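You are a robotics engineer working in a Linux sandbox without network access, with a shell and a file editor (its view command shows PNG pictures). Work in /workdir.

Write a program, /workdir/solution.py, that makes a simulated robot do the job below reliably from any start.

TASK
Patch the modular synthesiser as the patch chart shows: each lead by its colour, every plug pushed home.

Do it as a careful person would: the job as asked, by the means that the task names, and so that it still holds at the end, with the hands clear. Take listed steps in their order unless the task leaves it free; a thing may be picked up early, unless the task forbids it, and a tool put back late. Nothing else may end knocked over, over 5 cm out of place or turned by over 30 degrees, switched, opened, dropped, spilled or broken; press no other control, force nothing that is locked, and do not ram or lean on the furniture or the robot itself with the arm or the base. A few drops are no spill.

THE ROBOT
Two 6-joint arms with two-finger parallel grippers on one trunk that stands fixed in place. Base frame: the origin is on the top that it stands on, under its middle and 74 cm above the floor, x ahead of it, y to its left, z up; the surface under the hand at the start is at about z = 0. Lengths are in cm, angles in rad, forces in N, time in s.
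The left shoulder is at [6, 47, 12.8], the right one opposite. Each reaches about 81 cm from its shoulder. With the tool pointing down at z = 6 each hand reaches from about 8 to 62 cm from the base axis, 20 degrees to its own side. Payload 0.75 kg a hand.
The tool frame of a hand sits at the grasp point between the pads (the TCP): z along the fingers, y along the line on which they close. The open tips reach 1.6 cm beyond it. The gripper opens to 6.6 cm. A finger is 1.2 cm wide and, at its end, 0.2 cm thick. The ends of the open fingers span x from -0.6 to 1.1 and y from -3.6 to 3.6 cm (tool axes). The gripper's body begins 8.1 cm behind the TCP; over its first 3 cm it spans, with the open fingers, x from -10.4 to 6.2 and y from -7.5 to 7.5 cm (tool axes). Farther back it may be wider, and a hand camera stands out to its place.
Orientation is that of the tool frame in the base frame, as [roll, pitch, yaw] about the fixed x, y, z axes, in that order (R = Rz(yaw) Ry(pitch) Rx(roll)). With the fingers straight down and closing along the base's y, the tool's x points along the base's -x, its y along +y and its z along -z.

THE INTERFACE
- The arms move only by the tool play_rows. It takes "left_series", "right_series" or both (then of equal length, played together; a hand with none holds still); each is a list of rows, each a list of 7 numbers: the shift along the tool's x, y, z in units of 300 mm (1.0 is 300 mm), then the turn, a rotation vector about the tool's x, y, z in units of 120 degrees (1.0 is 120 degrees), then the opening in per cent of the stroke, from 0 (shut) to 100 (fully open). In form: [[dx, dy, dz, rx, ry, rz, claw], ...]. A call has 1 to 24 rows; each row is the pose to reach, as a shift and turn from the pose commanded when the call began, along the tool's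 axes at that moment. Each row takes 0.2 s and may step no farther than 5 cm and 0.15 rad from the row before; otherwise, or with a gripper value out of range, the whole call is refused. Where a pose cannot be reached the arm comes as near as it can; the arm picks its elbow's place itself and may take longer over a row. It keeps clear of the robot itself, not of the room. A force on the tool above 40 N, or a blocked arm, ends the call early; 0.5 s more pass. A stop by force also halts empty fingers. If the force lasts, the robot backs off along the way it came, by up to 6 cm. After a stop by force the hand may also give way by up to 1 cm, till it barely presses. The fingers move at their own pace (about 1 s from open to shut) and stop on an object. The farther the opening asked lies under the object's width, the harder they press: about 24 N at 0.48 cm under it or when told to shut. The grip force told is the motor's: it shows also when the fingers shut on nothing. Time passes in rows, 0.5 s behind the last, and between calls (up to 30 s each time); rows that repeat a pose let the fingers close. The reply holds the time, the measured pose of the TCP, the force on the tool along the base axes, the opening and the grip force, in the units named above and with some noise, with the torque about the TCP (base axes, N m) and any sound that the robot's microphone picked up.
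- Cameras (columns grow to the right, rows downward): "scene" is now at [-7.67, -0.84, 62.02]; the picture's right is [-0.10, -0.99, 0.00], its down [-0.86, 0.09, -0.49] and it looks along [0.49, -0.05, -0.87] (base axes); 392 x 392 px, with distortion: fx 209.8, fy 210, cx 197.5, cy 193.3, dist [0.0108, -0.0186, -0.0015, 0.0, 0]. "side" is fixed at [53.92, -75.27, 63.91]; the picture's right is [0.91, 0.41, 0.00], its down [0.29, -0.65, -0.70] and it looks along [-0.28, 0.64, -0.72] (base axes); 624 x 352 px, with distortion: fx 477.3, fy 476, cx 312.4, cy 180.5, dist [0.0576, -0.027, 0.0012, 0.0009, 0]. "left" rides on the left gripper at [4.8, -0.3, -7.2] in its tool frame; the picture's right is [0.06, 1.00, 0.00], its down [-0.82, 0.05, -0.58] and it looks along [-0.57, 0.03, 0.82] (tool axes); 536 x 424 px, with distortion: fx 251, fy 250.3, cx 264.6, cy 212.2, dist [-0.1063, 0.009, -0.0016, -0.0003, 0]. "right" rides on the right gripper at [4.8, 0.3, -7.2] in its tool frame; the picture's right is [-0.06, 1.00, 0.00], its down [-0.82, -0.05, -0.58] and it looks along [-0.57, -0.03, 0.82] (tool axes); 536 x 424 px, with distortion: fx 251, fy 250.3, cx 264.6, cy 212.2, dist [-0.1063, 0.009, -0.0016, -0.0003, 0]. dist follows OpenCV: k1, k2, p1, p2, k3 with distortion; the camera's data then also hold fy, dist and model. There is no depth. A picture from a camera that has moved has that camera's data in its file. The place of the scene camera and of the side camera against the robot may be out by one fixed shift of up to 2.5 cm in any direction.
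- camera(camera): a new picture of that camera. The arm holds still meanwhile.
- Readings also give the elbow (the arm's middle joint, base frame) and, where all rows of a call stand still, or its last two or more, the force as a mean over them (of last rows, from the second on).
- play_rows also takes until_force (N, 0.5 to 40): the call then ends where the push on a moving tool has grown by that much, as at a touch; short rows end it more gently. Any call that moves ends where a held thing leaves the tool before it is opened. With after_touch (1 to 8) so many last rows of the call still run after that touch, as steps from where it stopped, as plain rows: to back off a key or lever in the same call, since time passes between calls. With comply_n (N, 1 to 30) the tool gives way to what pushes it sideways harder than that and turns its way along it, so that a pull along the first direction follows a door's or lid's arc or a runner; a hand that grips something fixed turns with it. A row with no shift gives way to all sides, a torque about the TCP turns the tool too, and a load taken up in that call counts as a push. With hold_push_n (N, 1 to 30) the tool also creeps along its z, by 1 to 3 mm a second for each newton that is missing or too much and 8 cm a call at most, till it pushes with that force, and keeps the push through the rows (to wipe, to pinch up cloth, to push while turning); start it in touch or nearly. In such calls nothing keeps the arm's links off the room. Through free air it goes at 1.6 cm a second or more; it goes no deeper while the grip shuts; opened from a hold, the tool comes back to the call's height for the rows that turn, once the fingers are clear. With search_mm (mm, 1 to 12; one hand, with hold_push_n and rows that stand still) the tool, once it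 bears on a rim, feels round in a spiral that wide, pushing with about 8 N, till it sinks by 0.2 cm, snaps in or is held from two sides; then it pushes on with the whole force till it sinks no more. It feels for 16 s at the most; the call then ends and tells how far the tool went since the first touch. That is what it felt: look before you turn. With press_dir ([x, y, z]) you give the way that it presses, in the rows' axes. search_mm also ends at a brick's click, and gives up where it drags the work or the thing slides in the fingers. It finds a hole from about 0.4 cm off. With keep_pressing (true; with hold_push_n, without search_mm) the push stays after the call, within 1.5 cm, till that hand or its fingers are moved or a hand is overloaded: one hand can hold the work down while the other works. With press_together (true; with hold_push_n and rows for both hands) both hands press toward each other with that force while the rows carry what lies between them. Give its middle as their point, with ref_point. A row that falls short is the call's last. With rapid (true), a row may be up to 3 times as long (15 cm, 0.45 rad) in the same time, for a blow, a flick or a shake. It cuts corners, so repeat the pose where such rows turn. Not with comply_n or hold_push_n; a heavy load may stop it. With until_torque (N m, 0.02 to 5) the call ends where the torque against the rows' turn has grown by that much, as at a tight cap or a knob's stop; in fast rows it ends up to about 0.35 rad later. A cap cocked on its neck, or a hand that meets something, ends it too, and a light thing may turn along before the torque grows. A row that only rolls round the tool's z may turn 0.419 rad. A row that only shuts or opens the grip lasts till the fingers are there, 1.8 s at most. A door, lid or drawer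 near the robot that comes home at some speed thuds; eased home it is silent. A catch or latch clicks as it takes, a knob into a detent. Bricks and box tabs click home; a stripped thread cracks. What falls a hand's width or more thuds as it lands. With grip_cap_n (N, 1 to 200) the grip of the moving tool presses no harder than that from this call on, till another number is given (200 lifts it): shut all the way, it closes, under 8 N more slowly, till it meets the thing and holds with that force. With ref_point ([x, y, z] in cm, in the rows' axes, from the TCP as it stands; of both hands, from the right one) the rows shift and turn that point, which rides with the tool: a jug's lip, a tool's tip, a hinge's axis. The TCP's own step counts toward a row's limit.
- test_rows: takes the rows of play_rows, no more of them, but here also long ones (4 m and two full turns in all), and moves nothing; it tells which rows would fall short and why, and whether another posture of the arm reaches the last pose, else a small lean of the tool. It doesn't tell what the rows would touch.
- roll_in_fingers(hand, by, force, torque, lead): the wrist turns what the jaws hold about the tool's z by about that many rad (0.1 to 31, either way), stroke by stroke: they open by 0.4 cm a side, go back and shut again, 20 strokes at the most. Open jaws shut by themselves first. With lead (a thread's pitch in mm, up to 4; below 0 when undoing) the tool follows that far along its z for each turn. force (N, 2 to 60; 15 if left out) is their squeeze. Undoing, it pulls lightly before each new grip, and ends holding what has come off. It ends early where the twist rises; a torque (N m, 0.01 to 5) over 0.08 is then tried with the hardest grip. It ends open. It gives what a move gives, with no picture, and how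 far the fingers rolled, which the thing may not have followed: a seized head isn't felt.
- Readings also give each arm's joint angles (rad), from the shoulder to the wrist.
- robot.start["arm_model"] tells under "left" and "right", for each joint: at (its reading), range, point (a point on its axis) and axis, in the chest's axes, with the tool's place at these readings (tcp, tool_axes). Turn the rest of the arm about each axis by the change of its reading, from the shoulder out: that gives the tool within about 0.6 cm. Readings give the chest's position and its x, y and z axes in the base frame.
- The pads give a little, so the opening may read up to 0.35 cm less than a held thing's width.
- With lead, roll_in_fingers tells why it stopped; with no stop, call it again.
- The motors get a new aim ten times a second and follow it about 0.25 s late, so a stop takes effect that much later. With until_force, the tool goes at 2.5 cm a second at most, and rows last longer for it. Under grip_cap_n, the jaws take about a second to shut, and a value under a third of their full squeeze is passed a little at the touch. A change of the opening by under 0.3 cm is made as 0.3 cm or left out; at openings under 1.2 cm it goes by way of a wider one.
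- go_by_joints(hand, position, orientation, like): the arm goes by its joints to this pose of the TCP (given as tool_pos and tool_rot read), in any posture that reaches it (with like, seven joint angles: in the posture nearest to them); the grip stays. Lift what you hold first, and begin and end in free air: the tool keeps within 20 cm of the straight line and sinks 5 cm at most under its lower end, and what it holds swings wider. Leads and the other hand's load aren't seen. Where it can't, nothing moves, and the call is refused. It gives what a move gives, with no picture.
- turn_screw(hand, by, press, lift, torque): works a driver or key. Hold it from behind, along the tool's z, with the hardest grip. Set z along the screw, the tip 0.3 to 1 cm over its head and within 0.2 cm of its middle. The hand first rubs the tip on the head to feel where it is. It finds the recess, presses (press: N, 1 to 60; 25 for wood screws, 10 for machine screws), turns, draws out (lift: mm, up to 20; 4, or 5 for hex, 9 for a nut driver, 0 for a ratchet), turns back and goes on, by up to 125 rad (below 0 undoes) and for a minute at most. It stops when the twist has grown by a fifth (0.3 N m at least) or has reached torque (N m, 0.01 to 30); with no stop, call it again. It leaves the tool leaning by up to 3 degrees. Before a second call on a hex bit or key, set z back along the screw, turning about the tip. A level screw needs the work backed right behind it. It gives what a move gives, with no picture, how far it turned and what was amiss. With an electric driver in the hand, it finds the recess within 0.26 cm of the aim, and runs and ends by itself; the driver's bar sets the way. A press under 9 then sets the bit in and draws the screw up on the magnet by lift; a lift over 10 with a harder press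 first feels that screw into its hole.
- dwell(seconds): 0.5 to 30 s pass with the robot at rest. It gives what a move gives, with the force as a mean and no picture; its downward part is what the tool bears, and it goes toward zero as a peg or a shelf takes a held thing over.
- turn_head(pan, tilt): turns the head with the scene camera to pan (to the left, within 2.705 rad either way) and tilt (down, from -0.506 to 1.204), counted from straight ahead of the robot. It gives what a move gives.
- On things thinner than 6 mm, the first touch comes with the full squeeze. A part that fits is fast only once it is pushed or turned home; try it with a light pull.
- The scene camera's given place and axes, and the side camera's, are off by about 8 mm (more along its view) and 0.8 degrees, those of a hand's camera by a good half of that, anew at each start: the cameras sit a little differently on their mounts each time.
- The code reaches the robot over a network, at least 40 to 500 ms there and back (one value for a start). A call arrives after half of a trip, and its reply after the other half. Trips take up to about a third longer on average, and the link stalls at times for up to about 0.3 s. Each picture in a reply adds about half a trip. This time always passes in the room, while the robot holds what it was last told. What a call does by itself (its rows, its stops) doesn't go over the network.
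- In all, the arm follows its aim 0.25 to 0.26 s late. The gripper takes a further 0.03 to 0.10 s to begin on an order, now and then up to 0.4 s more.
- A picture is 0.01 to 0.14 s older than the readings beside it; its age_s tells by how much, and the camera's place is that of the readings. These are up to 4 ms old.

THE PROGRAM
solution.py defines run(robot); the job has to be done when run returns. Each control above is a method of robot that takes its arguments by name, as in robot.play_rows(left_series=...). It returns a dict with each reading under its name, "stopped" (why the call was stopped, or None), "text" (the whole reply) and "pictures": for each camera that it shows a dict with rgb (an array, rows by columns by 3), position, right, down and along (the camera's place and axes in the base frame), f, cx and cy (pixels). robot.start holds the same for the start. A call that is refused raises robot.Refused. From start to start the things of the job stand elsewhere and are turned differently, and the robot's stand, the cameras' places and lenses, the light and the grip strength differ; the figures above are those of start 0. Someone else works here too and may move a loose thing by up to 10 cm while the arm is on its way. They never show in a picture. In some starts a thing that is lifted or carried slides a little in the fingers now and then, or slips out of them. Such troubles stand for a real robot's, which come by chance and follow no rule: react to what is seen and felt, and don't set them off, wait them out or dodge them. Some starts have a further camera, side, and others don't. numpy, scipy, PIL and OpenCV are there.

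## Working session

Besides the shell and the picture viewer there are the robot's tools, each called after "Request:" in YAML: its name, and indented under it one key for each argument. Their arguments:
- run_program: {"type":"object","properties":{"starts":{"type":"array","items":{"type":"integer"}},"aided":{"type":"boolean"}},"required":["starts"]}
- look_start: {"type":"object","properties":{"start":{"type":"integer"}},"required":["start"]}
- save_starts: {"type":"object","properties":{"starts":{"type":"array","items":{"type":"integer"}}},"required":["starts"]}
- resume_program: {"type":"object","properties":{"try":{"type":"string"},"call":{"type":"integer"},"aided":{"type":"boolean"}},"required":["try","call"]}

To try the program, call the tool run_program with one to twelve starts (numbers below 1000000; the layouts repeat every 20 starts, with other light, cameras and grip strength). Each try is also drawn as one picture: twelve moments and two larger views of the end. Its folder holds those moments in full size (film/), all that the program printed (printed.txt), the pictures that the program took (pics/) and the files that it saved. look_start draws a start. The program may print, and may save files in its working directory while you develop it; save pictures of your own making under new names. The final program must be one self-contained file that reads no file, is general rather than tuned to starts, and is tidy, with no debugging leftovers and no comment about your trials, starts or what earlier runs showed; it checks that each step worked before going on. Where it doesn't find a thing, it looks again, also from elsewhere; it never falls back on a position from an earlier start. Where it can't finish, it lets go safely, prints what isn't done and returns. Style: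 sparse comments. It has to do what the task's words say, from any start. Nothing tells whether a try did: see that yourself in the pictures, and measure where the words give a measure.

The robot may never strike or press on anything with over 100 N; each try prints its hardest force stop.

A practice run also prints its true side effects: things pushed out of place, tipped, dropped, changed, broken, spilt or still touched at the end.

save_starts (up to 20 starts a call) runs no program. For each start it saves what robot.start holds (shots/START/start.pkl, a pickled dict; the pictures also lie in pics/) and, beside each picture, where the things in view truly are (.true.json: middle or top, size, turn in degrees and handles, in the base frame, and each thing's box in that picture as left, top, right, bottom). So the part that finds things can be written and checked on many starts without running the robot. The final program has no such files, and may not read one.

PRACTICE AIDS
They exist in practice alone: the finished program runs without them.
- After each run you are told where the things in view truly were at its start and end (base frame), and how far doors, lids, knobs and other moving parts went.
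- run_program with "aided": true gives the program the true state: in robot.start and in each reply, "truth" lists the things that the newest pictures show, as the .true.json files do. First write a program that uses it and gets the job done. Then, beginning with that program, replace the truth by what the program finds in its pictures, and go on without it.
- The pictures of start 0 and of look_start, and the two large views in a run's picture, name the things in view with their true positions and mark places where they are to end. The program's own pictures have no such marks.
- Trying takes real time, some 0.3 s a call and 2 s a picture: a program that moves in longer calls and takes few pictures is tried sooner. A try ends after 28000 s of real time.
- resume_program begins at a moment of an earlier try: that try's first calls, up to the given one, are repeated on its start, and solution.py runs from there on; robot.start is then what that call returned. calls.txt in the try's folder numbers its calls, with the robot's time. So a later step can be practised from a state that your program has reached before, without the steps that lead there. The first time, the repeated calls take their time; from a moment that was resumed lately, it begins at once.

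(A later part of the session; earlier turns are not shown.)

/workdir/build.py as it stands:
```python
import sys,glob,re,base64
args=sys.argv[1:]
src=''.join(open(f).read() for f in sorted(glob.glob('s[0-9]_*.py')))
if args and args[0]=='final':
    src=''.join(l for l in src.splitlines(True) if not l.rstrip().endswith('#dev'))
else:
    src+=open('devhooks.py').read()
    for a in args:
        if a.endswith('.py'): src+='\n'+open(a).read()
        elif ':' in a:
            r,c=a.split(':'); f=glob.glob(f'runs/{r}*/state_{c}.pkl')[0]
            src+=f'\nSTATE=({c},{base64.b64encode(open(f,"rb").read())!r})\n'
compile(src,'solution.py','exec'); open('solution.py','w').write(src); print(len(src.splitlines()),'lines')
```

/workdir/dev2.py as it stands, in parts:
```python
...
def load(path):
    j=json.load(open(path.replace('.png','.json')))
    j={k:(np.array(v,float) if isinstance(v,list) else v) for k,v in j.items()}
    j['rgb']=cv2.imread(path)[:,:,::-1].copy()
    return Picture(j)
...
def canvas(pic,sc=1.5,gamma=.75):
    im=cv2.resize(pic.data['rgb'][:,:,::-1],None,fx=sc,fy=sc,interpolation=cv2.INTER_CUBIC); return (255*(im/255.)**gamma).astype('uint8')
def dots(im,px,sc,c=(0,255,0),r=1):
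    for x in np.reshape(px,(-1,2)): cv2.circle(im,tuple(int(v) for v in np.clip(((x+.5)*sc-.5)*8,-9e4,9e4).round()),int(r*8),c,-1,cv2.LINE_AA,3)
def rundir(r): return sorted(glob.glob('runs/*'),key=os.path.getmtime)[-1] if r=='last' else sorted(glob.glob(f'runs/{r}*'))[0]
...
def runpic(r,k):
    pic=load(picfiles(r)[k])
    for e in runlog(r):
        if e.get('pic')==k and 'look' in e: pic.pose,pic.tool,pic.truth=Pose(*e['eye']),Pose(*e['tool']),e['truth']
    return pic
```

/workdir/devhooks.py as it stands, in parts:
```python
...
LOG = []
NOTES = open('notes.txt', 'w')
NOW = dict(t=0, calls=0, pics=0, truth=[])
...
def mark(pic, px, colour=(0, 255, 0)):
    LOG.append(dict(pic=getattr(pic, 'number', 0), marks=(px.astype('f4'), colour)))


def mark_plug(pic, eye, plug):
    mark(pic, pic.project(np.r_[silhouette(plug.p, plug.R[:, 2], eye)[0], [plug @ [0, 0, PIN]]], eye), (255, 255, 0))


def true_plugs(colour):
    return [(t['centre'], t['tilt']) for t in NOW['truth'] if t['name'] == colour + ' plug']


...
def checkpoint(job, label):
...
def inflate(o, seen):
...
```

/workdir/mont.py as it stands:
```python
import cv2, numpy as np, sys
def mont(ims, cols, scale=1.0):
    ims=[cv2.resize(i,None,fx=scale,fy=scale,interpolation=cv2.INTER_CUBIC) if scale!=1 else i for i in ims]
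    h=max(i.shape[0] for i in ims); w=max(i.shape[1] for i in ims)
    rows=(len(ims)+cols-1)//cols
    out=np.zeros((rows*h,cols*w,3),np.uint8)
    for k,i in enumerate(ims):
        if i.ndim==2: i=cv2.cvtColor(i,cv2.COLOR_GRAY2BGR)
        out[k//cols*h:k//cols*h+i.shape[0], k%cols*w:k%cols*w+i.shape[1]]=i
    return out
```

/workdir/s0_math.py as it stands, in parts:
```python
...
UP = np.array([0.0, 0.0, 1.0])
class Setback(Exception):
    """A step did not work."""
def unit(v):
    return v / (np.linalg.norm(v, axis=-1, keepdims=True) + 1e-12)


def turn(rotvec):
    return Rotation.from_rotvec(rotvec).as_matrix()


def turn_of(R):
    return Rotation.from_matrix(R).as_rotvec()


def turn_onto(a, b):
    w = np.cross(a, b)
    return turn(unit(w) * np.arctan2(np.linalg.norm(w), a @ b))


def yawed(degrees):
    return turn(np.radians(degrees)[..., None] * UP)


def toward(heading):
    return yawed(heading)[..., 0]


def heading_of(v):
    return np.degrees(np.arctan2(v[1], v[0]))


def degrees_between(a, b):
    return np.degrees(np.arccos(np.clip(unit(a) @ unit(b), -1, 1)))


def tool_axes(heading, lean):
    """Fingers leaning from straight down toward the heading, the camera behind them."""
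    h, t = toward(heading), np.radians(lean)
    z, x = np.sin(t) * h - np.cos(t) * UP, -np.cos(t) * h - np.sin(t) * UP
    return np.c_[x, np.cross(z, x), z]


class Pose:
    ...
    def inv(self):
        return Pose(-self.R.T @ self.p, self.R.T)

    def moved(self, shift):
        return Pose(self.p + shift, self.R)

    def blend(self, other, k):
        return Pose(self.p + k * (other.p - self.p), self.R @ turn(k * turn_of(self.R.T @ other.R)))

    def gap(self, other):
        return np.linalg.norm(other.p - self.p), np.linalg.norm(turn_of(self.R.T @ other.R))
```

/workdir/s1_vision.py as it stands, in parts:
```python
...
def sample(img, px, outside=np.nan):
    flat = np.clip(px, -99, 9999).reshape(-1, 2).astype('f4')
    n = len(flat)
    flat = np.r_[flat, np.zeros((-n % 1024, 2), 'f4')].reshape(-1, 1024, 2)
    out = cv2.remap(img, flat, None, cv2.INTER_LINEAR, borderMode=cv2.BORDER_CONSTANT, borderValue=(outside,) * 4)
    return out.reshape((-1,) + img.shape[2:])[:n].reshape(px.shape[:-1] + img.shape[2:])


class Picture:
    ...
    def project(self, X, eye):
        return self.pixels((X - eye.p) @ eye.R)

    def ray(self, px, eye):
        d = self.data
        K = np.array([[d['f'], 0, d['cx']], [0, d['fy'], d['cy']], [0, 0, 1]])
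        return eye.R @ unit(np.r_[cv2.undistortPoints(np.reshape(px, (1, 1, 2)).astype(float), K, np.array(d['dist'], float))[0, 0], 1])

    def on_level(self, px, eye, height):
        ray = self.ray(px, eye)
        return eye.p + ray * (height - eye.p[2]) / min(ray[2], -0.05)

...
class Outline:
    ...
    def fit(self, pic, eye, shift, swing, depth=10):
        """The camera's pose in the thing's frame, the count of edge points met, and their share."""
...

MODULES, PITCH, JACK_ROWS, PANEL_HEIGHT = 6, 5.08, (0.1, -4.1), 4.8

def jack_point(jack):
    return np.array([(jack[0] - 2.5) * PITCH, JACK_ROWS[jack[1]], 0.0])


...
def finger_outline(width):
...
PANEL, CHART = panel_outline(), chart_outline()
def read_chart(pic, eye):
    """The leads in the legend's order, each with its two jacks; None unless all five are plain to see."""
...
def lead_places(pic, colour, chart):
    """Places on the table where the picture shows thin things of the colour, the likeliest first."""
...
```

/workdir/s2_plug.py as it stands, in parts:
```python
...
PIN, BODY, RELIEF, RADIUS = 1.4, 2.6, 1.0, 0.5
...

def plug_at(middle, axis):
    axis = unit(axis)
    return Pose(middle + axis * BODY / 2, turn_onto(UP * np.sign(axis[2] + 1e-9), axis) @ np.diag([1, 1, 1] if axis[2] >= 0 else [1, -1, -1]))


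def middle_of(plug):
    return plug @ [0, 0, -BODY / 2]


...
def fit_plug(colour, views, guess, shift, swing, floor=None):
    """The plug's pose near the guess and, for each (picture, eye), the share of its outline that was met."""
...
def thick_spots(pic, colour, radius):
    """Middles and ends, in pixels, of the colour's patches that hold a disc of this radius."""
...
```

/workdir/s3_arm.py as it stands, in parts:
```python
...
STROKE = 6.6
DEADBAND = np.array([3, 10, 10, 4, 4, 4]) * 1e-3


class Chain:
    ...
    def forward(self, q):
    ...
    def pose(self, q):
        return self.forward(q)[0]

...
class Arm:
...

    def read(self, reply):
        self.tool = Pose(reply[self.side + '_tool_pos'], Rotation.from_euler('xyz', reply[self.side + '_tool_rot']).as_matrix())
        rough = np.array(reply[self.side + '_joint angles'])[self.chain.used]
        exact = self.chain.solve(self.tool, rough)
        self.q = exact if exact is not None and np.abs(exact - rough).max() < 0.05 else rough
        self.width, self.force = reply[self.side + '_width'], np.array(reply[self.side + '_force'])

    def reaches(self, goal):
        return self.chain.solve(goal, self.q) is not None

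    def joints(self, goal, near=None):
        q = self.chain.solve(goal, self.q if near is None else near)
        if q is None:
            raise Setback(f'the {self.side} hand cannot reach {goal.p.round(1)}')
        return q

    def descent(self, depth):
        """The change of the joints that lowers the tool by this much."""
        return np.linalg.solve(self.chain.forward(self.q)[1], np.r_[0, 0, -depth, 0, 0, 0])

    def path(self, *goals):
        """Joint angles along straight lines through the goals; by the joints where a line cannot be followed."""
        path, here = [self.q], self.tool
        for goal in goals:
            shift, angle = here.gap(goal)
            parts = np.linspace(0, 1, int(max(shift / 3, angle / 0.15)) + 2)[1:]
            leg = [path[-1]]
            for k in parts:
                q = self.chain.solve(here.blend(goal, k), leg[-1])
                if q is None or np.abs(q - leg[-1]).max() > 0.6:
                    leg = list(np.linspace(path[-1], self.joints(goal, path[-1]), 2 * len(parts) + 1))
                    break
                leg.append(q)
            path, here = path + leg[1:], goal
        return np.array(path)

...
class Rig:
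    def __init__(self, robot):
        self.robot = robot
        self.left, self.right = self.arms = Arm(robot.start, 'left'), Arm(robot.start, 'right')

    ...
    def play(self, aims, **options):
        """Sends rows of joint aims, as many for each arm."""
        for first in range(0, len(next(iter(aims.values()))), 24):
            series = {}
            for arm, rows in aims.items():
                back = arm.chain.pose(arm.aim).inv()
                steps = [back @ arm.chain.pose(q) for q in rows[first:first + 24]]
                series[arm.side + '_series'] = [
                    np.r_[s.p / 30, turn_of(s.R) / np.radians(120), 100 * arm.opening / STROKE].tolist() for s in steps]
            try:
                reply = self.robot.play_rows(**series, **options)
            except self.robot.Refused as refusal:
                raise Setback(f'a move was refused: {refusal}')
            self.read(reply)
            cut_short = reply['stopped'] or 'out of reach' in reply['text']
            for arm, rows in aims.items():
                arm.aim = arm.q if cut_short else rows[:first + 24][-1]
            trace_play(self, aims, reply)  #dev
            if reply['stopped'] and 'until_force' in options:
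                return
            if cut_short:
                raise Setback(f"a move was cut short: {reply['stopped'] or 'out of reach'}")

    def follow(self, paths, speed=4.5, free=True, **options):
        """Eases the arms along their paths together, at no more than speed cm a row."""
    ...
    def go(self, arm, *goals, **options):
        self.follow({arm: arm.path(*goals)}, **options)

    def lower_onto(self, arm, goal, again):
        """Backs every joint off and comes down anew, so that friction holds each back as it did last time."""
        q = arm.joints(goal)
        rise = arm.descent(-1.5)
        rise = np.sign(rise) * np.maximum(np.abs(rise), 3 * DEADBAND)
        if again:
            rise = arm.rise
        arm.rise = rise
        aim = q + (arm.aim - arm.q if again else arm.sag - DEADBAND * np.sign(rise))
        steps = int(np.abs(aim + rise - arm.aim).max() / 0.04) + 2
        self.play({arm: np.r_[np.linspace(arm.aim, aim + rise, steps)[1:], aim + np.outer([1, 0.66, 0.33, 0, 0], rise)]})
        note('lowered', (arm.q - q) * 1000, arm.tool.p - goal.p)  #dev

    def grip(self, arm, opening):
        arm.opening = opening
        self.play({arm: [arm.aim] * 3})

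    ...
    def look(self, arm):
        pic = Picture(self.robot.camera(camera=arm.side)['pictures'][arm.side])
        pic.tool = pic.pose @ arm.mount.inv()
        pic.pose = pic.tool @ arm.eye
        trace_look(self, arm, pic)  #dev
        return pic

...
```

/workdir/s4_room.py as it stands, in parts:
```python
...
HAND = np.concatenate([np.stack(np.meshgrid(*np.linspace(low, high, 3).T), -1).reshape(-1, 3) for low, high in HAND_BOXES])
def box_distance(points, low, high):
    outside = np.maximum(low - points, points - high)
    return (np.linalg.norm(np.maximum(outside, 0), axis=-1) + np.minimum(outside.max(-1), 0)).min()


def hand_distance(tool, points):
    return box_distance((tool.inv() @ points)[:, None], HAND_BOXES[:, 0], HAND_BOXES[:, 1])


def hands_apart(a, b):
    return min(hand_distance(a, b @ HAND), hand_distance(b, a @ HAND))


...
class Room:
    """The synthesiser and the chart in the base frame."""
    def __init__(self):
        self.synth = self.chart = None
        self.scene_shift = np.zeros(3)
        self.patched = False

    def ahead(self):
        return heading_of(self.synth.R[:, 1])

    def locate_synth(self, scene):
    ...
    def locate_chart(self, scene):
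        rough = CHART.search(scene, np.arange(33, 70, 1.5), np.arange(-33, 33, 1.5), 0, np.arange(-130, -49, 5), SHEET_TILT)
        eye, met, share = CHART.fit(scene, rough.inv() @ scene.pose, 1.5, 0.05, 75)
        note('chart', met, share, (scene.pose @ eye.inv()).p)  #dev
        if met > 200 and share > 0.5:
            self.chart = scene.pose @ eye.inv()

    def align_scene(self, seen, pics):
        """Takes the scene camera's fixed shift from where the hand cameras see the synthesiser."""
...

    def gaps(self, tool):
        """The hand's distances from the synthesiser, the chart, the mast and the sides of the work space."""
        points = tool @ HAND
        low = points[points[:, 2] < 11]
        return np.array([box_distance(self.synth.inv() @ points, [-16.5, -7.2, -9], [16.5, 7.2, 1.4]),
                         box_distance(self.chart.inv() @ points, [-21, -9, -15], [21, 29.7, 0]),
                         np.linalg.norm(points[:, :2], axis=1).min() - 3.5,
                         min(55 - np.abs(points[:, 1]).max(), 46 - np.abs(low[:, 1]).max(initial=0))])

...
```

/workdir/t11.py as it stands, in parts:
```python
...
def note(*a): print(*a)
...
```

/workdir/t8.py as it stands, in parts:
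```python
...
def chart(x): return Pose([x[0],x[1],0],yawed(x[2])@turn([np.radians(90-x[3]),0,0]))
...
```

```bash
cd /workdir && python3 - <<'E'
s=open('s2_plug.py').read()
a=s.index("def plug_at"); b=s.index("def middle_of")
s=s[:a]+'''def plug_at(middle, axis):
    axis = unit(axis)
    side = unit(np.cross(axis, np.eye(3)[np.argmin(np.abs(axis))]))
    return Pose(middle + axis * BODY / 2, np.c_[side, np.cross(axis, side), axis])


'''+s[b:]
open('s2_plug.py','w').write(s)
s=open('s1_vision.py').read()
s=s.replace("(0.1, -4.1), 4.8","(0.1, -4.1), 5.0")
open('s1_vision.py','w').write(s)

s=open('s3_arm.py').read()
s=s.replace("DEADBAND = np.array([3, 10, 10, 4, 4, 4]) * 1e-3\n","DEADBAND = np.array([3, 10, 10, 4, 4, 4]) * 1e-3\nSTIFFNESS = np.array([150, 270, 450, 60, 60, 30]) * 100.0\n")
s=s.replace('''    def path(self, *goals):''','''    def pressing(self, force):
        """The change of the joints' aims that presses the tool straight down with this force."""
        return -force * self.chain.forward(self.q)[1][2] / STIFFNESS

    def rise(self):
        """A way up on which every joint turns through its play."""
        rise = self.descent(-1.5)
        return np.where(rise < -1e-4, -1, 1) * np.maximum(np.abs(rise), 4 * DEADBAND)

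    def path(self, *goals):''')
a=s.index("    def lower_onto"); b=s.index("    def grip(")
s=s[:a]+'''    def nudge(self, arm, change):
        self.play({arm: arm.aim + np.outer([0.5, 1], change)})

    def lower_onto(self, arm, goal):
        """Comes down with every joint turning one way only, so that friction lets each be corrected."""
        q, rise = arm.joints(goal), arm.rise()
        aims = q + arm.sag - DEADBAND * np.sign(rise) + np.outer([1.3, 1, 0.75, 0.55], rise)
        self.play({arm: np.r_[np.linspace(arm.aim, aims[0], int(np.abs(aims[0] - arm.aim).max() / 0.04) + 3)[1:], aims]})
        for k in (0.25, 0):
            self.nudge(arm, q + k * rise - arm.q)
        note('lowered', arm.tool.p - goal.p)  #dev

'''+s[b:]
s=s.replace('''            self.read(reply)
            cut_short''','''            self.read(reply)
            self.snaps += 'snap' in reply['text']
            cut_short''').replace('''        self.robot = robot
''','''        self.robot, self.snaps = robot, 0
''')
s=s.replace('''    def read(self, reply):
        self.tool = Pose(''','''    @property
    def holds(self):
        return self.opening == 0 and self.width > 0.1

    def read(self, reply):
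        self.tool = Pose(''')
open('s3_arm.py','w').write(s)

s=open('s4_room.py').read()
s=s.replace("        self.patched = False\n","        self.seated = {}\n")
s=s[:s.index("    def gaps(")]+'''    def floor_at(self, point):
        """The height of the synthesiser's panel or of the table, whichever lies under the point."""
        return PANEL_HEIGHT * (np.abs(self.synth.inv() @ point)[:2] < [16.5, 7.2]).all()

    def resting_point(self, pic, px):
        on_panel = pic.on_level(px, pic.pose, PANEL_HEIGHT + RADIUS)
        return on_panel if self.floor_at(on_panel) else pic.on_level(px, pic.pose, RADIUS)

    def standing(self, heights, without=None):
        """Points at these heights over the seated plugs."""
        points = [jack_point(jack) + z * UP for jack in self.seated if jack != without for z in heights]
        return self.synth @ np.reshape(points or [0, 0, -99], (-1, 3))

    def gaps(self, tool):
        """The hand's distances from the synthesiser, its knobs, the chart, the mast and the sides of the work space."""
        points = tool @ HAND
        low = points[points[:, 2] < 11]
        return np.array([box_distance(self.synth.inv() @ points, [-16.5, -7.2, -9], [16.5, 7.2, -0.6]),
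                         box_distance(self.synth.inv() @ points, [-13.7, 2.3, -9], [13.7, 4.3, 1.4]),
                         box_distance(self.chart.inv() @ points, [-21, -9, -15], [21, 29.7, 0]),
                         np.linalg.norm(points[:, :2], axis=1).min() - 3.5,
                         min(55 - np.abs(points[:, 1]).max(), 46 - np.abs(low[:, 1]).max(initial=0))])

    def crowding(self, tool):
        return (np.maximum(3 - self.gaps(tool), 0) ** 2) @ [1, 1, 1, 1, 0.3]
'''
open('s4_room.py','w').write(s)
E
cat > s5_job.py <<'E'


# ---------------------------------------------------------------- the job

LEAN = 55
UPRIGHT_AXIS = np.array([np.sin(np.radians(LEAN)), 0, np.cos(np.radians(LEAN))])
PADS = np.array([0.4, 0, 0.6])
GRIP_FROM_FACE = 1.75
HANDOVER = np.array([16.5, 0.0, 0.0])


def cheapest(options, possible=lambda choice: True):
    return next((choice for _, choice in sorted(options, key=lambda option: option[0]) if possible(choice)), None)


class Job:
    def __init__(self, robot):
        self.rig, self.room = Rig(robot), Room()
        self.patch, self.scene = None, None

    # ------------------------------------------------------------ getting to know the place

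    def calibrate(self, arm, pic):
        """Finds the hand camera's true place from the open fingers in its picture."""
        eye, _, share = finger_outline(STROKE).fit(pic, arm.mount, 0.55, 0.008)
        note('fingers', arm.side, share, eye.p - arm.mount.p)  #dev
        if share > arm.eye_quality:
            arm.eye, arm.eye_quality = eye, share
        pic.pose = pic.tool @ arm.eye
        return pic

    def survey(self):
        self.scene = self.rig.survey()
        self.scene.pose = self.scene.pose.moved(self.room.scene_shift)
        seen = self.room.locate_synth(self.scene)
        self.room.locate_chart(self.scene)
        return seen

    def prepare(self):
        rig, room = self.rig, self.room
        pics = [self.calibrate(arm, rig.look(arm)) for arm in rig.arms]
        self.park()
        room.align_scene(self.survey(), pics)
        self.survey()
        self.study_chart()

    def study_chart(self):
        rig, room = self.rig, self.room
        middle = room.chart @ [0, 18, 0]
        for x, aside in ((30, 0), (26, 8), (33, -8)):
            for arm in sorted(rig.arms, key=lambda arm: -arm.sign * (middle[1] + aside)):
                place = np.array([x, middle[1] + aside, 29])
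                tool = Pose(place, tool_axes(heading_of(middle - place), LEAN))
                if arm.reaches(tool):
                    self.travel({arm: tool, rig.other(arm): self.parked(rig.other(arm))})
                    pic = self.calibrate(arm, rig.look(arm))
                    eye, _, share = CHART.fit(pic, room.chart.inv() @ pic.pose, 2, 0.06, 35)
                    self.patch = share > 0.5 and read_chart(pic, eye)
                    note('chart read', share, self.patch)  #dev
                    if self.patch:
                        return
                    break
        raise Setback('the chart cannot be read')

    # ------------------------------------------------------------ moving about

    def travel(self, goals, speed=4.5):
        """Takes the hands to their goals by way of a height that clears what stands on the table."""
        paths = {}
        for arm, goal in goals.items():
            stops = [pose.moved(UP * (16 - pose.p[2])) for pose in (arm.tool, goal) if pose.p[2] < 14.5]
            paths[arm] = arm.path(*[stop for stop in stops if arm.reaches(stop)], goal)
        self.rig.follow(paths, speed)

    def parked(self, arm):
        return Pose([37, 38 * arm.sign, 26], tool_axes(0, 0))

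    def park(self):
        self.travel({arm: self.parked(arm) for arm in self.rig.arms})

    def aside(self, arm):
        return Pose([21, 17 * arm.sign, 25], tool_axes(-50 * arm.sign, 5))

    def viewpoint(self, arm, target):
        """A pose from which the hand camera sees the target between the open fingers."""
        options = []
        outward = heading_of(target - arm.chain.points[1])
        for heading in (0, outward / 2, outward):
            for lean in (0, 15, -15, 30, -30):
                R = tool_axes(heading, lean)
                sight = unit(R @ (PADS + [0, 0, 0.5] - arm.eye.p))
                tool = Pose(target - sight * max(16, (15 - target[2]) / -sight[2]), R)
                options.append((self.room.crowding(tool) + (lean / 15) ** 2 + (heading / 60) ** 2, tool))
        return cheapest(options, arm.reaches)

    # ------------------------------------------------------------ picking a lead up

    def grounded(self, plug, pic):
        """The plug shifted along the line of sight onto what it lies on, unless it is plainly higher."""
        sight = middle_of(plug) - pic.pose.p
        height = middle_of(plug)[2] - RADIUS - self.room.floor_at(middle_of(plug))
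        return plug.moved(sight * height / -sight[2]) if -2.5 < height < -0.1 * sight[2] else plug

    def lying_plugs(self, pic, colour, height):
        found = []
        radius = 0.3 * pic.data['f'] * -pic.pose.R[2, 2] / (pic.pose.p[2] - height)
        for middle, end in thick_spots(pic, colour, radius)[:5]:
            middle = self.room.resting_point(pic, middle)
            along = pic.on_level(end, pic.pose, middle[2]) - middle
            fits = [fit_plug(colour, [(pic, pic.pose)], plug_at(middle, way * along), 0.8, 0.12) for way in (1, -1)]
            plug, (share,) = max(fits, key=lambda fit: fit[1])
            mark_plug(pic, pic.pose, plug)  #dev
            note('lying', middle_of(plug), plug.R[:, 2], [fit[1] for fit in fits])  #dev
            if share > 0.6:
                found.append(self.grounded(plug, pic))
        return found

    def pinch(self, plug, way, lean):
        """The tool pose that takes a lying plug, the fingertips just pressing on what it lies on."""
        R = tool_axes(heading_of(-way * plug.R[:, 2]), lean)
        depth = RADIUS + 0.2 - 0.54 * abs(np.sin(np.radians(lean)))
        return Pose(middle_of(plug) + R[:, 2] * depth / -R[2, 2] - R @ [0.46, 0, 1.6], R)

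    def best_pinch(self, arm, pic, plugs):
        options = []
        landing = np.array([(x, y, 0.3) for x in (-0.7, 0, 0.7) for y in (-1.7, -1.35, -1, 1, 1.35, 1.7)])
        for plug in plugs:
            beside = Pose(middle_of(plug), tool_axes(heading_of(plug.R[:, 2]), 0)) @ landing
            clutter = (sample(pic.vivid, pic.project(beside, pic.pose), 0) > 0.5).mean()
            for way in (1, -1):
                for lean in (0, 10, -10, 20, -20, 30, -30):
                    tool = self.pinch(plug, way, lean)
                    if self.room.gaps(tool)[:4].min() > 0 and hand_distance(tool, self.room.standing((1, 3))) > 0.8:
                        cost = self.room.crowding(tool) + 12 * clutter + (lean / 18) ** 2 + 8 * (way < 0)
                        options.append((cost, (plug, way, lean)))
        return cheapest(options, lambda pinch: all(arm.reaches(self.pinch(*pinch).moved(up * UP)) for up in (0, 7)))

    def places(self, colour):
        """Where to look for the lead: as the scene showed it, as it shows it now, then all over the table."""
        yield from lead_places(self.scene, colour, self.room.chart)[:1]
        self.park()
        self.survey()
        yield from lead_places(self.scene, colour, self.room.chart)
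        for x, y in ((14, 0), (16, 22), (36, 28), (48, 18), (32, 8), (32, -8), (46, -4), (44, -28), (30, -30), (16, -22)):
            yield np.array([x, y, RADIUS])

    def fetch(self, colour):
        rig = self.rig
        for arm in rig.arms:
            arm.opening = STROKE
        for place in self.places(colour):
            arm = rig.left if place[1] > 0 else rig.right
            for retry in range(3):
                tool = self.viewpoint(arm, place)
                if tool is None:
                    break
                self.travel({arm: tool, rig.other(arm): self.aside(rig.other(arm))})
                pic = rig.look(arm)
                plugs = self.lying_plugs(pic, colour, RADIUS + self.room.floor_at(place))
                pinch = self.best_pinch(arm, pic, plugs)
                if pinch:
                    return self.pick(arm, colour, *pinch)
                seen = [middle_of(plug) for plug in plugs] + lead_places(pic, colour, self.room.chart)
                if not seen:
                    break
                place = seen[0]
                if retry or plugs:
                    arm = rig.other(arm)
        raise Setback(f'the {colour} lead is not found where it can be taken')

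    def pick(self, arm, colour, plug, way, lean):
        rig = self.rig
        note('pinch', arm.side, way, lean)  #dev
        arm.opening = 2.8
        self.travel({arm: self.pinch(plug, way, lean).moved(6 * UP)})
        for height, options in ((2.2, {}), (0, {'until_force': 15, 'free': False})):
            pic = rig.look(arm)
            plug, (share,) = fit_plug(colour, [(pic, pic.pose)], plug, 0.8, 0.08)
            mark_plug(pic, pic.pose, plug)  #dev
            note('closer', middle_of(plug), plug.R[:, 2], share)  #dev
            if share < 0.55:
                raise Setback('the plug is not where it was')
            plug = self.grounded(plug, pic)
            rig.go(arm, self.pinch(plug, way, lean).moved(height * UP), speed=1.5, **options)
        rig.grip(arm, 0)
        note('pinched', arm.width, arm.force, arm.tool.p - self.pinch(plug, way, lean).p)  #dev
        arm.plug, arm.upright = arm.tool.inv() @ plug, False
        rig.go(arm, arm.tool.moved(6 * UP), speed=2, free=False)
        if not arm.holds:
            raise Setback('the plug was missed')
        self.lift(arm)

    def lift(self, arm):
        """Raises the lead as straight up as the arm can, and carries it high over the synthesiser."""
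        shoulder = arm.chain.points[1] * [1, 1, 0]
        outward, home = arm.tool.p * [1, 1, 0] - shoulder, HANDOVER - shoulder
        reach = np.clip(np.linalg.norm(outward), 37, 48)
        bearings = np.linspace(heading_of(outward), heading_of(home), 4)[:3]
        self.rig.go(arm, *[Pose(shoulder + reach * toward(bearing) + 39 * UP, tool_axes(bearing, 25)) for bearing in bearings], speed=4)

    # ------------------------------------------------------------ from hand to hand

    def high_pose(self, arm):
        if arm.upright:
            return Pose(HANDOVER + [-0.5, 5.5 * arm.sign, 34], tool_axes(-85 * arm.sign, 12))
        return Pose(HANDOVER + [-0.5, 6 * arm.sign * (arm.plug.R[0, 2] > 0), 38], tool_axes(-85 * arm.sign, 28))

    def low_pose(self, arm, plug, back=0.0):
        """The tool pose that takes a hanging plug, or stands back from it."""
        lie = turn_of(turn_onto(-UP, plug.R[:, 2]))
        R = turn(unit(lie) * min(np.linalg.norm(lie), 0.35)) @ tool_axes(-50 * arm.sign, LEAN)
        return Pose(plug @ [0, 0, -GRIP_FROM_FACE] - R @ PADS - back * toward(-50 * arm.sign), R)

    def hanging_plug(self, pic, colour, expected):
        found = []
        distance = np.linalg.norm(expected - pic.pose.p)
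        for spot in thick_spots(pic, colour, 0.27 * pic.data['f'] / (distance + 4))[:4]:
            middle, end = (pic.pose.p + distance * pic.ray(px, pic.pose) for px in spot)
            if np.linalg.norm(middle - expected) < 10:
                guess = plug_at(middle, (end - middle) * np.sign(middle[2] - end[2]))
                plug, (share,) = fit_plug(colour, [(pic, pic.pose)], guess, 2, 0.12)
                if share > 0.55:
                    mark_plug(pic, pic.pose, plug)  #dev
                    note('hanging', middle_of(plug), plug.R[:, 2], share, true_plugs(colour))  #dev
                    found.append((-share, plug))
        return cheapest(found)

    def take(self, arm, colour):
        """Takes the plug that hangs from the other hand."""
        rig, holder = self.rig, self.rig.other(arm)
        arm.opening = STROKE
        for offset in ([0, 0, 0], [0, 3 * arm.sign, 4], [0, 0, -3]):
            expected = HANDOVER + UP * 17.5 + offset
            self.travel({holder: self.high_pose(holder), arm: self.low_pose(arm, plug_at(expected, -UP), 8)}, speed=3.5)
            plug = holder.holds and self.hanging_plug(rig.look(arm), colour, expected)
            if plug or not holder.holds:
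                break
        arm.opening = 3.2
        for back in (3, 0, 0):
            if not plug or not holder.holds:
                raise Setback('no plug hangs there')
            note('take', *arm.tool.gap(self.low_pose(arm, plug)))  #dev
            rig.go(arm, self.low_pose(arm, plug, back), speed=2)
            plug = self.hanging_plug(rig.look(arm), colour, middle_of(plug))
            if plug and arm.tool.gap(self.low_pose(arm, plug))[0] < 0.35:
                break
        if not plug:
            raise Setback('no plug hangs there')
        rig.grip(arm, 0)
        arm.plug, arm.upright = arm.tool.inv() @ plug, arm.width > 0.7
        note('taken', arm.width, arm.plug.p, arm.plug.R[:, 2])  #dev
        if not arm.holds:
            raise Setback('the hanging plug was missed')

    def abreast(self, arm):
        return Pose(HANDOVER + [2, 7 * arm.sign, 25], tool_axes(-50 * arm.sign, 38))

    def halfway(self, arm, pose):
        return pose.blend(self.abreast(arm), 0.4).moved([0, 1.5 * arm.sign, 0])

    def swap(self, arm):
        """The hand comes below the other one and lets its plug hang."""
        rig, holder = self.rig, self.rig.other(arm)
        goals = {arm: Pose(HANDOVER + [0, 2 * arm.sign, 20], tool_axes(-50 * arm.sign, LEAN)), holder: self.high_pose(holder)}
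        rig.follow({hand: hand.path(self.halfway(hand, hand.tool), self.abreast(hand), self.halfway(hand, goal), goal)
                    for hand, goal in goals.items()}, speed=3)
        if holder.holds:
            rig.grip(arm, STROKE)

    # ------------------------------------------------------------ plugging in

    def register(self, arm, pic):
        """The camera's pose in the panel's frame; None if the panel is not made out."""
        guesses = [(self.room.synth, 1.2, 0.05)]
        if arm.panel is not None:
            shift, angle = arm.panel_from.gap(pic.tool)
            guesses.insert(0, (arm.panel, min(0.15 + 0.05 * shift + angle, 1.0), min(0.012 + 0.05 * angle + 0.001 * shift, 0.04)))
        for panel, shift, swing in guesses:
            eye, met, share = PANEL.fit(pic, panel.inv() @ pic.pose, shift, swing)
            note('panel', arm.side, met, share, (pic.pose @ eye.inv()).p)  #dev
            if met > 70 and share > 0.45:
                mark(pic, pic.project(PANEL.P, eye))  #dev
                arm.panel, arm.panel_from = pic.pose @ eye.inv(), pic.tool
                return eye
        return None

    def measure(self, arm, colour):
        """The held plug's pose in the panel's frame, from both hand cameras."""
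        views = []
        for looker in (arm, self.rig.other(arm)):
            pic = self.rig.look(looker)
            eye = self.register(looker, pic)
            if eye is not None:
                views.append((pic, eye))
            elif looker is arm:
                raise Setback('the panel is not made out')
        tool = views[0][1] @ arm.eye.inv()
        plug, shares = fit_plug(colour, views, tool @ arm.plug, 0.25, 0.1, floor=0.1)
        for pic, eye in views: mark_plug(pic, eye, plug)  #dev
        arm.plug = tool.inv() @ plug
        note('plug', shares, 'in hand', arm.plug.p, arm.plug.R[:, 2], 'face', plug.p, 'axis', plug.R[:2, 2], true_plugs(colour))  #dev
        return plug

    def at_jack(self, arm, jack):
        """The tool pose that holds a plug seated in the jack, clear of the plugs around it."""
        options = []
        for swing in (0, 10, -10, 20, -20, 30, -30):
            R = tool_axes(self.room.ahead() / 2 - 20 * arm.sign + swing, LEAN)
            tool = Pose(self.room.synth @ jack_point(jack) - R @ (PADS + GRIP_FROM_FACE * UPRIGHT_AXIS), R)
            tight = max(2 - hand_distance(tool, self.room.standing((1, 2, 3, 4), jack)), 0)
            options.append(((swing / 20) ** 2 + 5 * tight ** 2, tool))
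        tool = cheapest(options, lambda tool: arm.reaches(tool) and arm.reaches(tool.moved(6 * UP)))
        if tool is None:
            raise Setback('the jack is out of reach')
        return tool

    def watch_pose(self, arm, jack, worker):
        """A pose from which the hand camera sees, from the side, the plug that the other hand brings to the jack."""
        target = self.room.synth @ (jack_point(jack) + 2 * UP)
        along = heading_of(worker.R[:, 2])
        cables = self.room.standing((3, 6, 9))
        options = []
        for heading in along - arm.sign * np.arange(20, 111, 15):
            for lean in (15, 25, 35, 45, 55):
                R = tool_axes(heading, lean)
                for sight in unit(np.array([[-0.35, -0.5, 1], [0.35, -0.5, 1]])) @ (R @ arm.eye.R).T:
                    across = abs(np.sin(np.radians(heading_of(sight) - along)))
                    for distance in (14, 17, 20, 23):
                        tool = Pose(target - distance * sight - R @ arm.eye.p, R)
                        if tool.p[2] > 13 and (np.linalg.norm(tool.p - worker.p) < 13 or not arm.holds):
                            tight = max(3 - hand_distance(tool, cables), 0)
                            options.append((distance / (across + 0.01) / np.sqrt(np.linalg.norm(sight[:2])) + 2 * tight ** 2, tool))

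        def possible(tool):
            apart = min(hands_apart(tool, worker.moved(up * UP)) for up in (0, 5))
            return apart > 2.5 and self.room.gaps(tool).min() > 2.5 and arm.reaches(tool)

        tool = cheapest(options, possible)
        if tool is None:
            raise Setback('there is no place to watch from')
        note('watch', self.room.synth.inv() @ tool.p - jack_point(jack), heading_of(tool.R[:, 2]), degrees_between(tool.R[:, 2], -UP))  #dev
        return tool

    def corrected(self, arm, plug, tip):
        """The tool pose that stands the plug upright with its tip at this point of the panel."""
        Q = arm.panel.R @ turn_onto(plug.R[:, 2], -UP) @ arm.panel.R.T
        tool, point = arm.panel_from, arm.plug @ [0, 0, PIN]
        return Pose(tool @ point + self.room.synth.R @ (tip - plug @ [0, 0, PIN]) - Q @ tool.R @ point, Q @ tool.R)

    def push_home(self, arm, mouth):
        """Keeps the hand on the jack's axis and pushes until the plug snaps in or will go no farther."""
        rig = self.rig
        snaps, rest = rig.snaps, arm.force[2]
        depth, gain = mouth.p[2] - arm.tool.p[2], 1.0
        for _ in range(20):
            onward = arm.descent(0.28 if depth < 0.2 else 0.4) if gain > 0.12 else arm.pressing(4)
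            rig.nudge(arm, arm.joints(mouth.moved(-depth * UP)) - arm.q + onward)
            depth, gain = mouth.p[2] - arm.tool.p[2], mouth.p[2] - arm.tool.p[2] - depth
            note('push', arm.tool.p - mouth.p, arm.force, arm.width)  #dev
            if rig.snaps > snaps or not arm.holds or depth > 2 or arm.force[2] - rest > (8 if depth < 0.3 else 29):
                break
        rig.nudge(arm, arm.q + arm.sag - arm.aim)
        return rig.snaps > snaps

    def let_go(self, arm):
        self.rig.grip(arm, 2.4)
        self.rig.go(arm, arm.tool.moved(-6 * arm.tool.R[:, 2]), speed=3, free=False)

    def insert(self, arm, colour, jack):
        rig, other, hole = self.rig, self.rig.other(arm), jack_point(jack)
        home = self.at_jack(arm, jack)
        goals = {arm: home.moved(5.5 * UP), other: self.watch_pose(other, jack, home)}
        paths = {}
        for hand, goal in goals.items():
            stops = [self.halfway(hand, hand.tool), self.abreast(hand)] if hand.tool.p[0] < 21 and other.holds else []
            over = goal.moved(UP * 5 - 2 * goal.R[:, 2])
            paths[hand] = hand.path(*stops, *[over] * hand.reaches(over), goal)
        rig.follow(paths, 3.5)
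        checkpoint(self, f'over {colour} {jack}')  #dev
        for _ in range(3):
            plug = self.measure(arm, colour)
            for _ in range(3):
                rig.lower_onto(arm, self.corrected(arm, plug, hole + 0.55 * UP))
                plug = self.measure(arm, colour)
                miss = plug @ [0, 0, PIN] - hole
                note('HOVER', miss, degrees_between(plug.R[:, 2], -UP))  #dev
                if np.linalg.norm(miss[:2]) < 0.22 and degrees_between(plug.R[:, 2], -UP) < 4:
                    break
            if self.push_home(arm, self.corrected(arm, plug, hole)):
                self.room.seated[jack] = colour
                return self.let_go(arm)
            note('FAILED PUSH')  #dev
            rig.go(arm, arm.tool.moved(3.5 * UP), speed=1, free=False)
        raise Setback('the plug does not go home')

    # ------------------------------------------------------------ the whole job

    def step(self, colour):
        """Does the next thing that the lead needs."""
        rig = self.rig
        jacks = dict(zip(rig.arms, sorted(self.patch[colour])))
        holders = [arm for arm in rig.arms if arm.holds]
        if any(jack in self.room.seated for jack in jacks.values()):
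            self.insert(holders[0], colour, jacks[holders[0]])
        elif not holders:
            self.fetch(colour)
        elif len(holders) == 1:
            self.take(rig.other(holders[0]), colour)
        elif not all(arm.upright for arm in holders):
            self.swap(min(holders, key=lambda arm: arm.upright))
        else:
            first = min(holders, key=lambda arm: jacks[arm][1])
            self.insert(first, colour, jacks[first])

    def work(self):
        for colour, jacks in self.patch.items():
            while not all(jack in self.room.seated for jack in jacks):
                self.step(colour)
                checkpoint(self, colour)  #dev
            self.park(); self.rig.survey()  #dev


def run(robot):
    job = Job(robot)
    job.prepare()
    job.work()
E
cat > e6.py <<'E'
def resumed(job): job.work()
E
cat > n.sh <<'E'
#!/bin/bash
# n.sh [run] [grep pattern] : condensed notes
d=$(ls -td runs/${1:-}*|head -1); [ "$1" = last ] && d=$(ls -td runs/*|head -1)
grep -v '^  ' $d/notes.txt | grep -E "${2:-.}" | sed 's/np.float64//g; s/  */ /g; s/\[ /[/g' | cut -c1-${W:-200}
E
chmod +x n.sh; sed -i 's/^d=.*/d=$(ls -td runs\/*|head -1); [ "$1" != last ] \&\& d=$(ls -td runs\/$1*|head -1)/' n.sh; python3 build.py
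```

```text
1251 lines
```

Request:
run_program:
  starts: [0]
  aided: true

```text
start 0: the program ran to its end; ended at 60 s after 37 calls; force stops 0; side effects: synth red lead a is still touched; synth red lead b is still touched; synth red lead b does not stay where it was left; picture: runs/014_start0/film.png
truly, at the start (base frame, cm): red synth lead middle [29.1, 23.5, 0.2]; red plug middle [21.3, 22.4, 0.5], turned 112.0 degrees; red plug middle [22.6, 19.0, 0.5], turned 112.0 degrees; yellow synth lead middle [21.3, -23.7, 0.2]; yellow plug middle [13.4, -23.0, 0.5], turned 98.0 degrees; yellow plug middle [13.9, -26.6, 0.5], turned 98.0 degrees; blue synth lead middle [48.4, 27.7, 0.2]; blue plug middle [41.3, 31.3, 0.5], turned 77.0 degrees; blue plug middle [40.5, 27.8, 0.5], turned 76.0 degrees; green synth lead middle [47.9, -41.6, 0.2]; green plug middle [42.3, -36.0, 0.5], turned 58.0 degrees; green plug middle [40.4, -39.1, 0.5], turned 58.0 degrees; purple synth lead middle [49.4, 23.9, 0.4]; purple plug middle [41.4, 23.4, 0.5], turned 105.0 degrees; purple plug middle [42.5, 20.3, 0.5], turned 104.0 degrees; modular synthesiser middle [30.2, -3.7, 3.1], turned -77.0 degrees
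truly, at the end (base frame, cm): red synth lead middle [32.8, 6.0, 18.0]; red plug middle [28.4, 9.1, 12.2], turned 22.0 degrees; red plug middle [32.1, 0.9, 11.8], turned -178.0 degrees; yellow synth lead middle [21.3, -23.7, 0.2]; yellow plug middle [13.4, -23.0, 0.5], turned 98.0 degrees; yellow plug middle [13.9, -26.6, 0.5], turned 98.0 degrees; blue synth lead middle [48.4, 27.7, 0.2]; blue plug middle [41.3, 31.3, 0.5], turned 77.0 degrees; blue plug middle [40.5, 27.8, 0.5], turned 76.0 degrees; green synth lead middle [47.9, -41.6, 0.2]; green plug middle [42.3, -36.0, 0.5], turned 58.0 degrees; green plug middle [40.4, -39.1, 0.5], turned 58.0 degrees; purple synth lead middle [49.4, 23.9, 0.4]; purple plug middle [41.4, 23.4, 0.5], turned 105.0 degrees; purple plug middle [42.5, 20.3, 0.5], turned 104.0 degrees; modular synthesiser middle [30.2, -3.7, 3.1], turned -77.0 degrees
<run_path>.Setback: the panel is not made out
```

```bash
cd /workdir && W=170 ./n.sh last 'CHECK|HOVER|FAIL|TEXT|Setback|Error|taken|watch|real time|pinch'
```

```text
[9 p6] pinch left 1 0
[14 p8] TEXT ["stopped in row 5 (left hand): the force on the tool changed by as much as was asked; the commanded pose now lies on the row's line, as far along as the too
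[15 p8] pinched 0.81 [-0.7 2.3 -0.7] [0.08 0.01 0.41]
[17 p8] CHECKPOINT red t 30.4
[24 p11] taken 0.79 [2.06 -0.19 1.61] [0.84 -0. 0.55]
[24 p11] CHECKPOINT red t 39.7
[26 p11] CHECKPOINT red t 45.5
[35 p15] taken 0.79 [1.72 -0.25 1.65] [0.84 0.01 0.54]
[35 p15] CHECKPOINT red t 55.3
[35 p15] watch [8.08 2.94 8.38] 81.38 55.0
[36 p15] CHECKPOINT over red (0, 0) t 60.2
<run_path>.Setback: the panel is not made out
[37 p16] t 60.2 real time 99.98 cpu 5.87
```

```bash
cd /workdir && ./n.sh last 'panel|aligned|synth|hanging|take' ; python3 - <<'E'
exec(open('dev2.py').read())
exec(open('devhooks.py').read().replace("open('notes.txt', 'w')","sys.stdout"))
job=inflate(pickle.load(open(rundir('last')+'/state_36.pkl','rb')),{})
pic=runpic('last',16); im=canvas(pic,2)
dots(im,pic.project(job.room.synth@PANEL.P,pic.pose),2,(0,0,255))
for sh,sw in ((1.2,.05),(1.5,.07),(2,.08)):
    eye,met,share=PANEL.fit(pic,job.room.synth.inv()@pic.pose,sh,sw); P=pic.pose@eye.inv(); print(met,share,P.p,np.degrees(turn_of(P.R@job.room.synth.R.T)))
dots(im,pic.project(PANEL.P,eye),2); cv2.imwrite('v/a.png',im[:500]); print(job.room.synth.p)
E
```

```text
[4 p3] synth 217 0.89 [31.81 -4.54 4.31]
[4 p3] aligned [array([29.68, -4.51, 5.31]), array([29.67, -3.94, 5.2 ])] [-2.13 0.32 0.69]
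[5 p4] synth 232 0.95 [29.9 -4.27 4.61]
[19 p9] hanging [16.07 0.98 16.55] [-0.08 0.06 -0.99] 1.0 [([16.9, 6.7, 36.0], 67), ([17.1, 0.6, 16.5], 8)]
[19 p9] take 8.48 0.12
[21 p10] hanging [15.94 0.28 16.82] [-0.07 0.06 -1. ] 0.92 [([16.9, 6.7, 36.1], 67), ([16.6, -0.1, 16.6], 6)]
[21 p10] take 2.42 0.01
[23 p11] hanging [16.11 0.25 16.84] [-0.09 0.04 -0.99] 0.8 [([16.8, 6.7, 36.1], 66), ([16.6, -0.1, 16.6], 6)]
[24 p11] taken 0.79 [2.06 -0.19 1.61] [0.84 -0. 0.55]
[28 p12] hanging [15.06 -0.51 15.18] [-0.35 -0.06 -0.93] 0.76 [([16.9, 0.4, 15.2], 17), ([16.1, -6.8, 32.9], 44)]
[28 p12] take 8.23 0.35
[30 p13] hanging [15.48 -0.4 15.99] [-0.27 -0.19 -0.94] 0.84 [([17.0, 0.3, 15.2], 17), ([16.1, -6.8, 32.9], 44)]
[30 p13] hanging [15.46 -0.37 15.98] [-0.14 -0.32 -0.94] 0.86 [([17.0, 0.3, 15.2], 17), ([16.1, -6.8, 32.9], 44)]
[30 p13] take 2.77 0.33
[32 p14] hanging [15.33 0.17 14.97] [-0.24 -0.2 -0.95] 0.78 [([17.0, 0.2, 15.2], 17), ([16.1, -6.8, 32.9], 44)]
[32 p14] take 0.7 0.14
[34 p15] hanging [15.37 -0.24 15.42] [-0.25 -0.18 -0.95] 0.86 [([17.0, 0.2, 15.2], 17), ([16.1, -6.8, 32.9], 44)]
[34 p15] hanging [15.22 -0.01 15.44] [-0.09 -0.39 -0.92] 0.84 [([17.0, 0.2, 15.2], 17), ([16.1, -6.8, 32.9], 44)]
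[35 p15] taken 0.79 [1.72 -0.25 1.65] [0.84 0.01 0.54]
[37 p16] panel left 117 0.31 [31.3 -4.17 4.61]
<run_path>.Setback: the panel is not made out
117 0.31451612903225806 [31.3  -4.17  4.61] [-2.52  3.11 -0.69]
125 0.33692722371967654 [31.3 -4.2  4.6] [-2.72  3.45 -0.68]
126 0.33962264150943394 [31.35 -4.2   4.59] [-2.82  3.68 -1.03]
[29.9  -4.27  5.  ]
```

View /workdir/v/a.png

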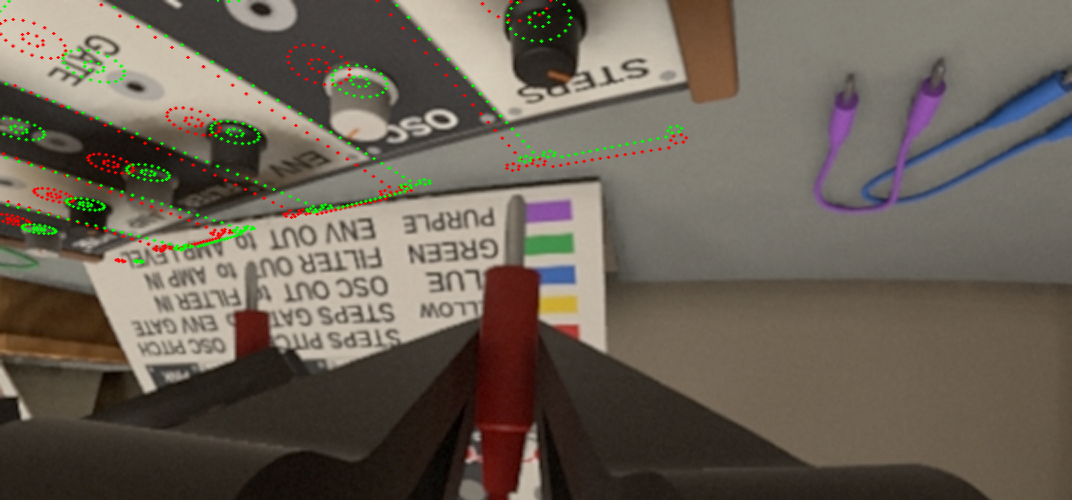

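```bash
cd /workdir && python3 - <<'E'
exec(open('dev2.py').read())
ims=[]
for r,k,P,crop in (('010',17,[31.5,-3.3,5.6],(0,200,150,450)),('010',19,[29.9,-3.6,5.2],(0,150,130,430))):
    pic=runpic(r,k); eye,met,share=PANEL.fit(pic,Pose(P,yawed(-77.)).inv()@pic.pose,.8,.05); print(met,share)
    im=canvas(pic,4); dots(im,pic.project(PANEL.P,eye),4)
    for i in range(6):
        c=np.array([(i-2.5)*PITCH,3.2,0]); d=toward(np.arange(0,360,15.))
        dots(im,pic.project(c+.9*d,eye),4,(0,0,255)); dots(im,pic.project(c+.65*d+1.3*UP,eye),4,(255,0,0))
    ims.append(im[crop[0]*4:crop[1]*4,crop[2]*4:crop[3]*4])
cv2.imwrite('v/a.png',np.vstack(ims))
E
```

```text
313 0.7884130982367759
166 0.8829787234042553
```

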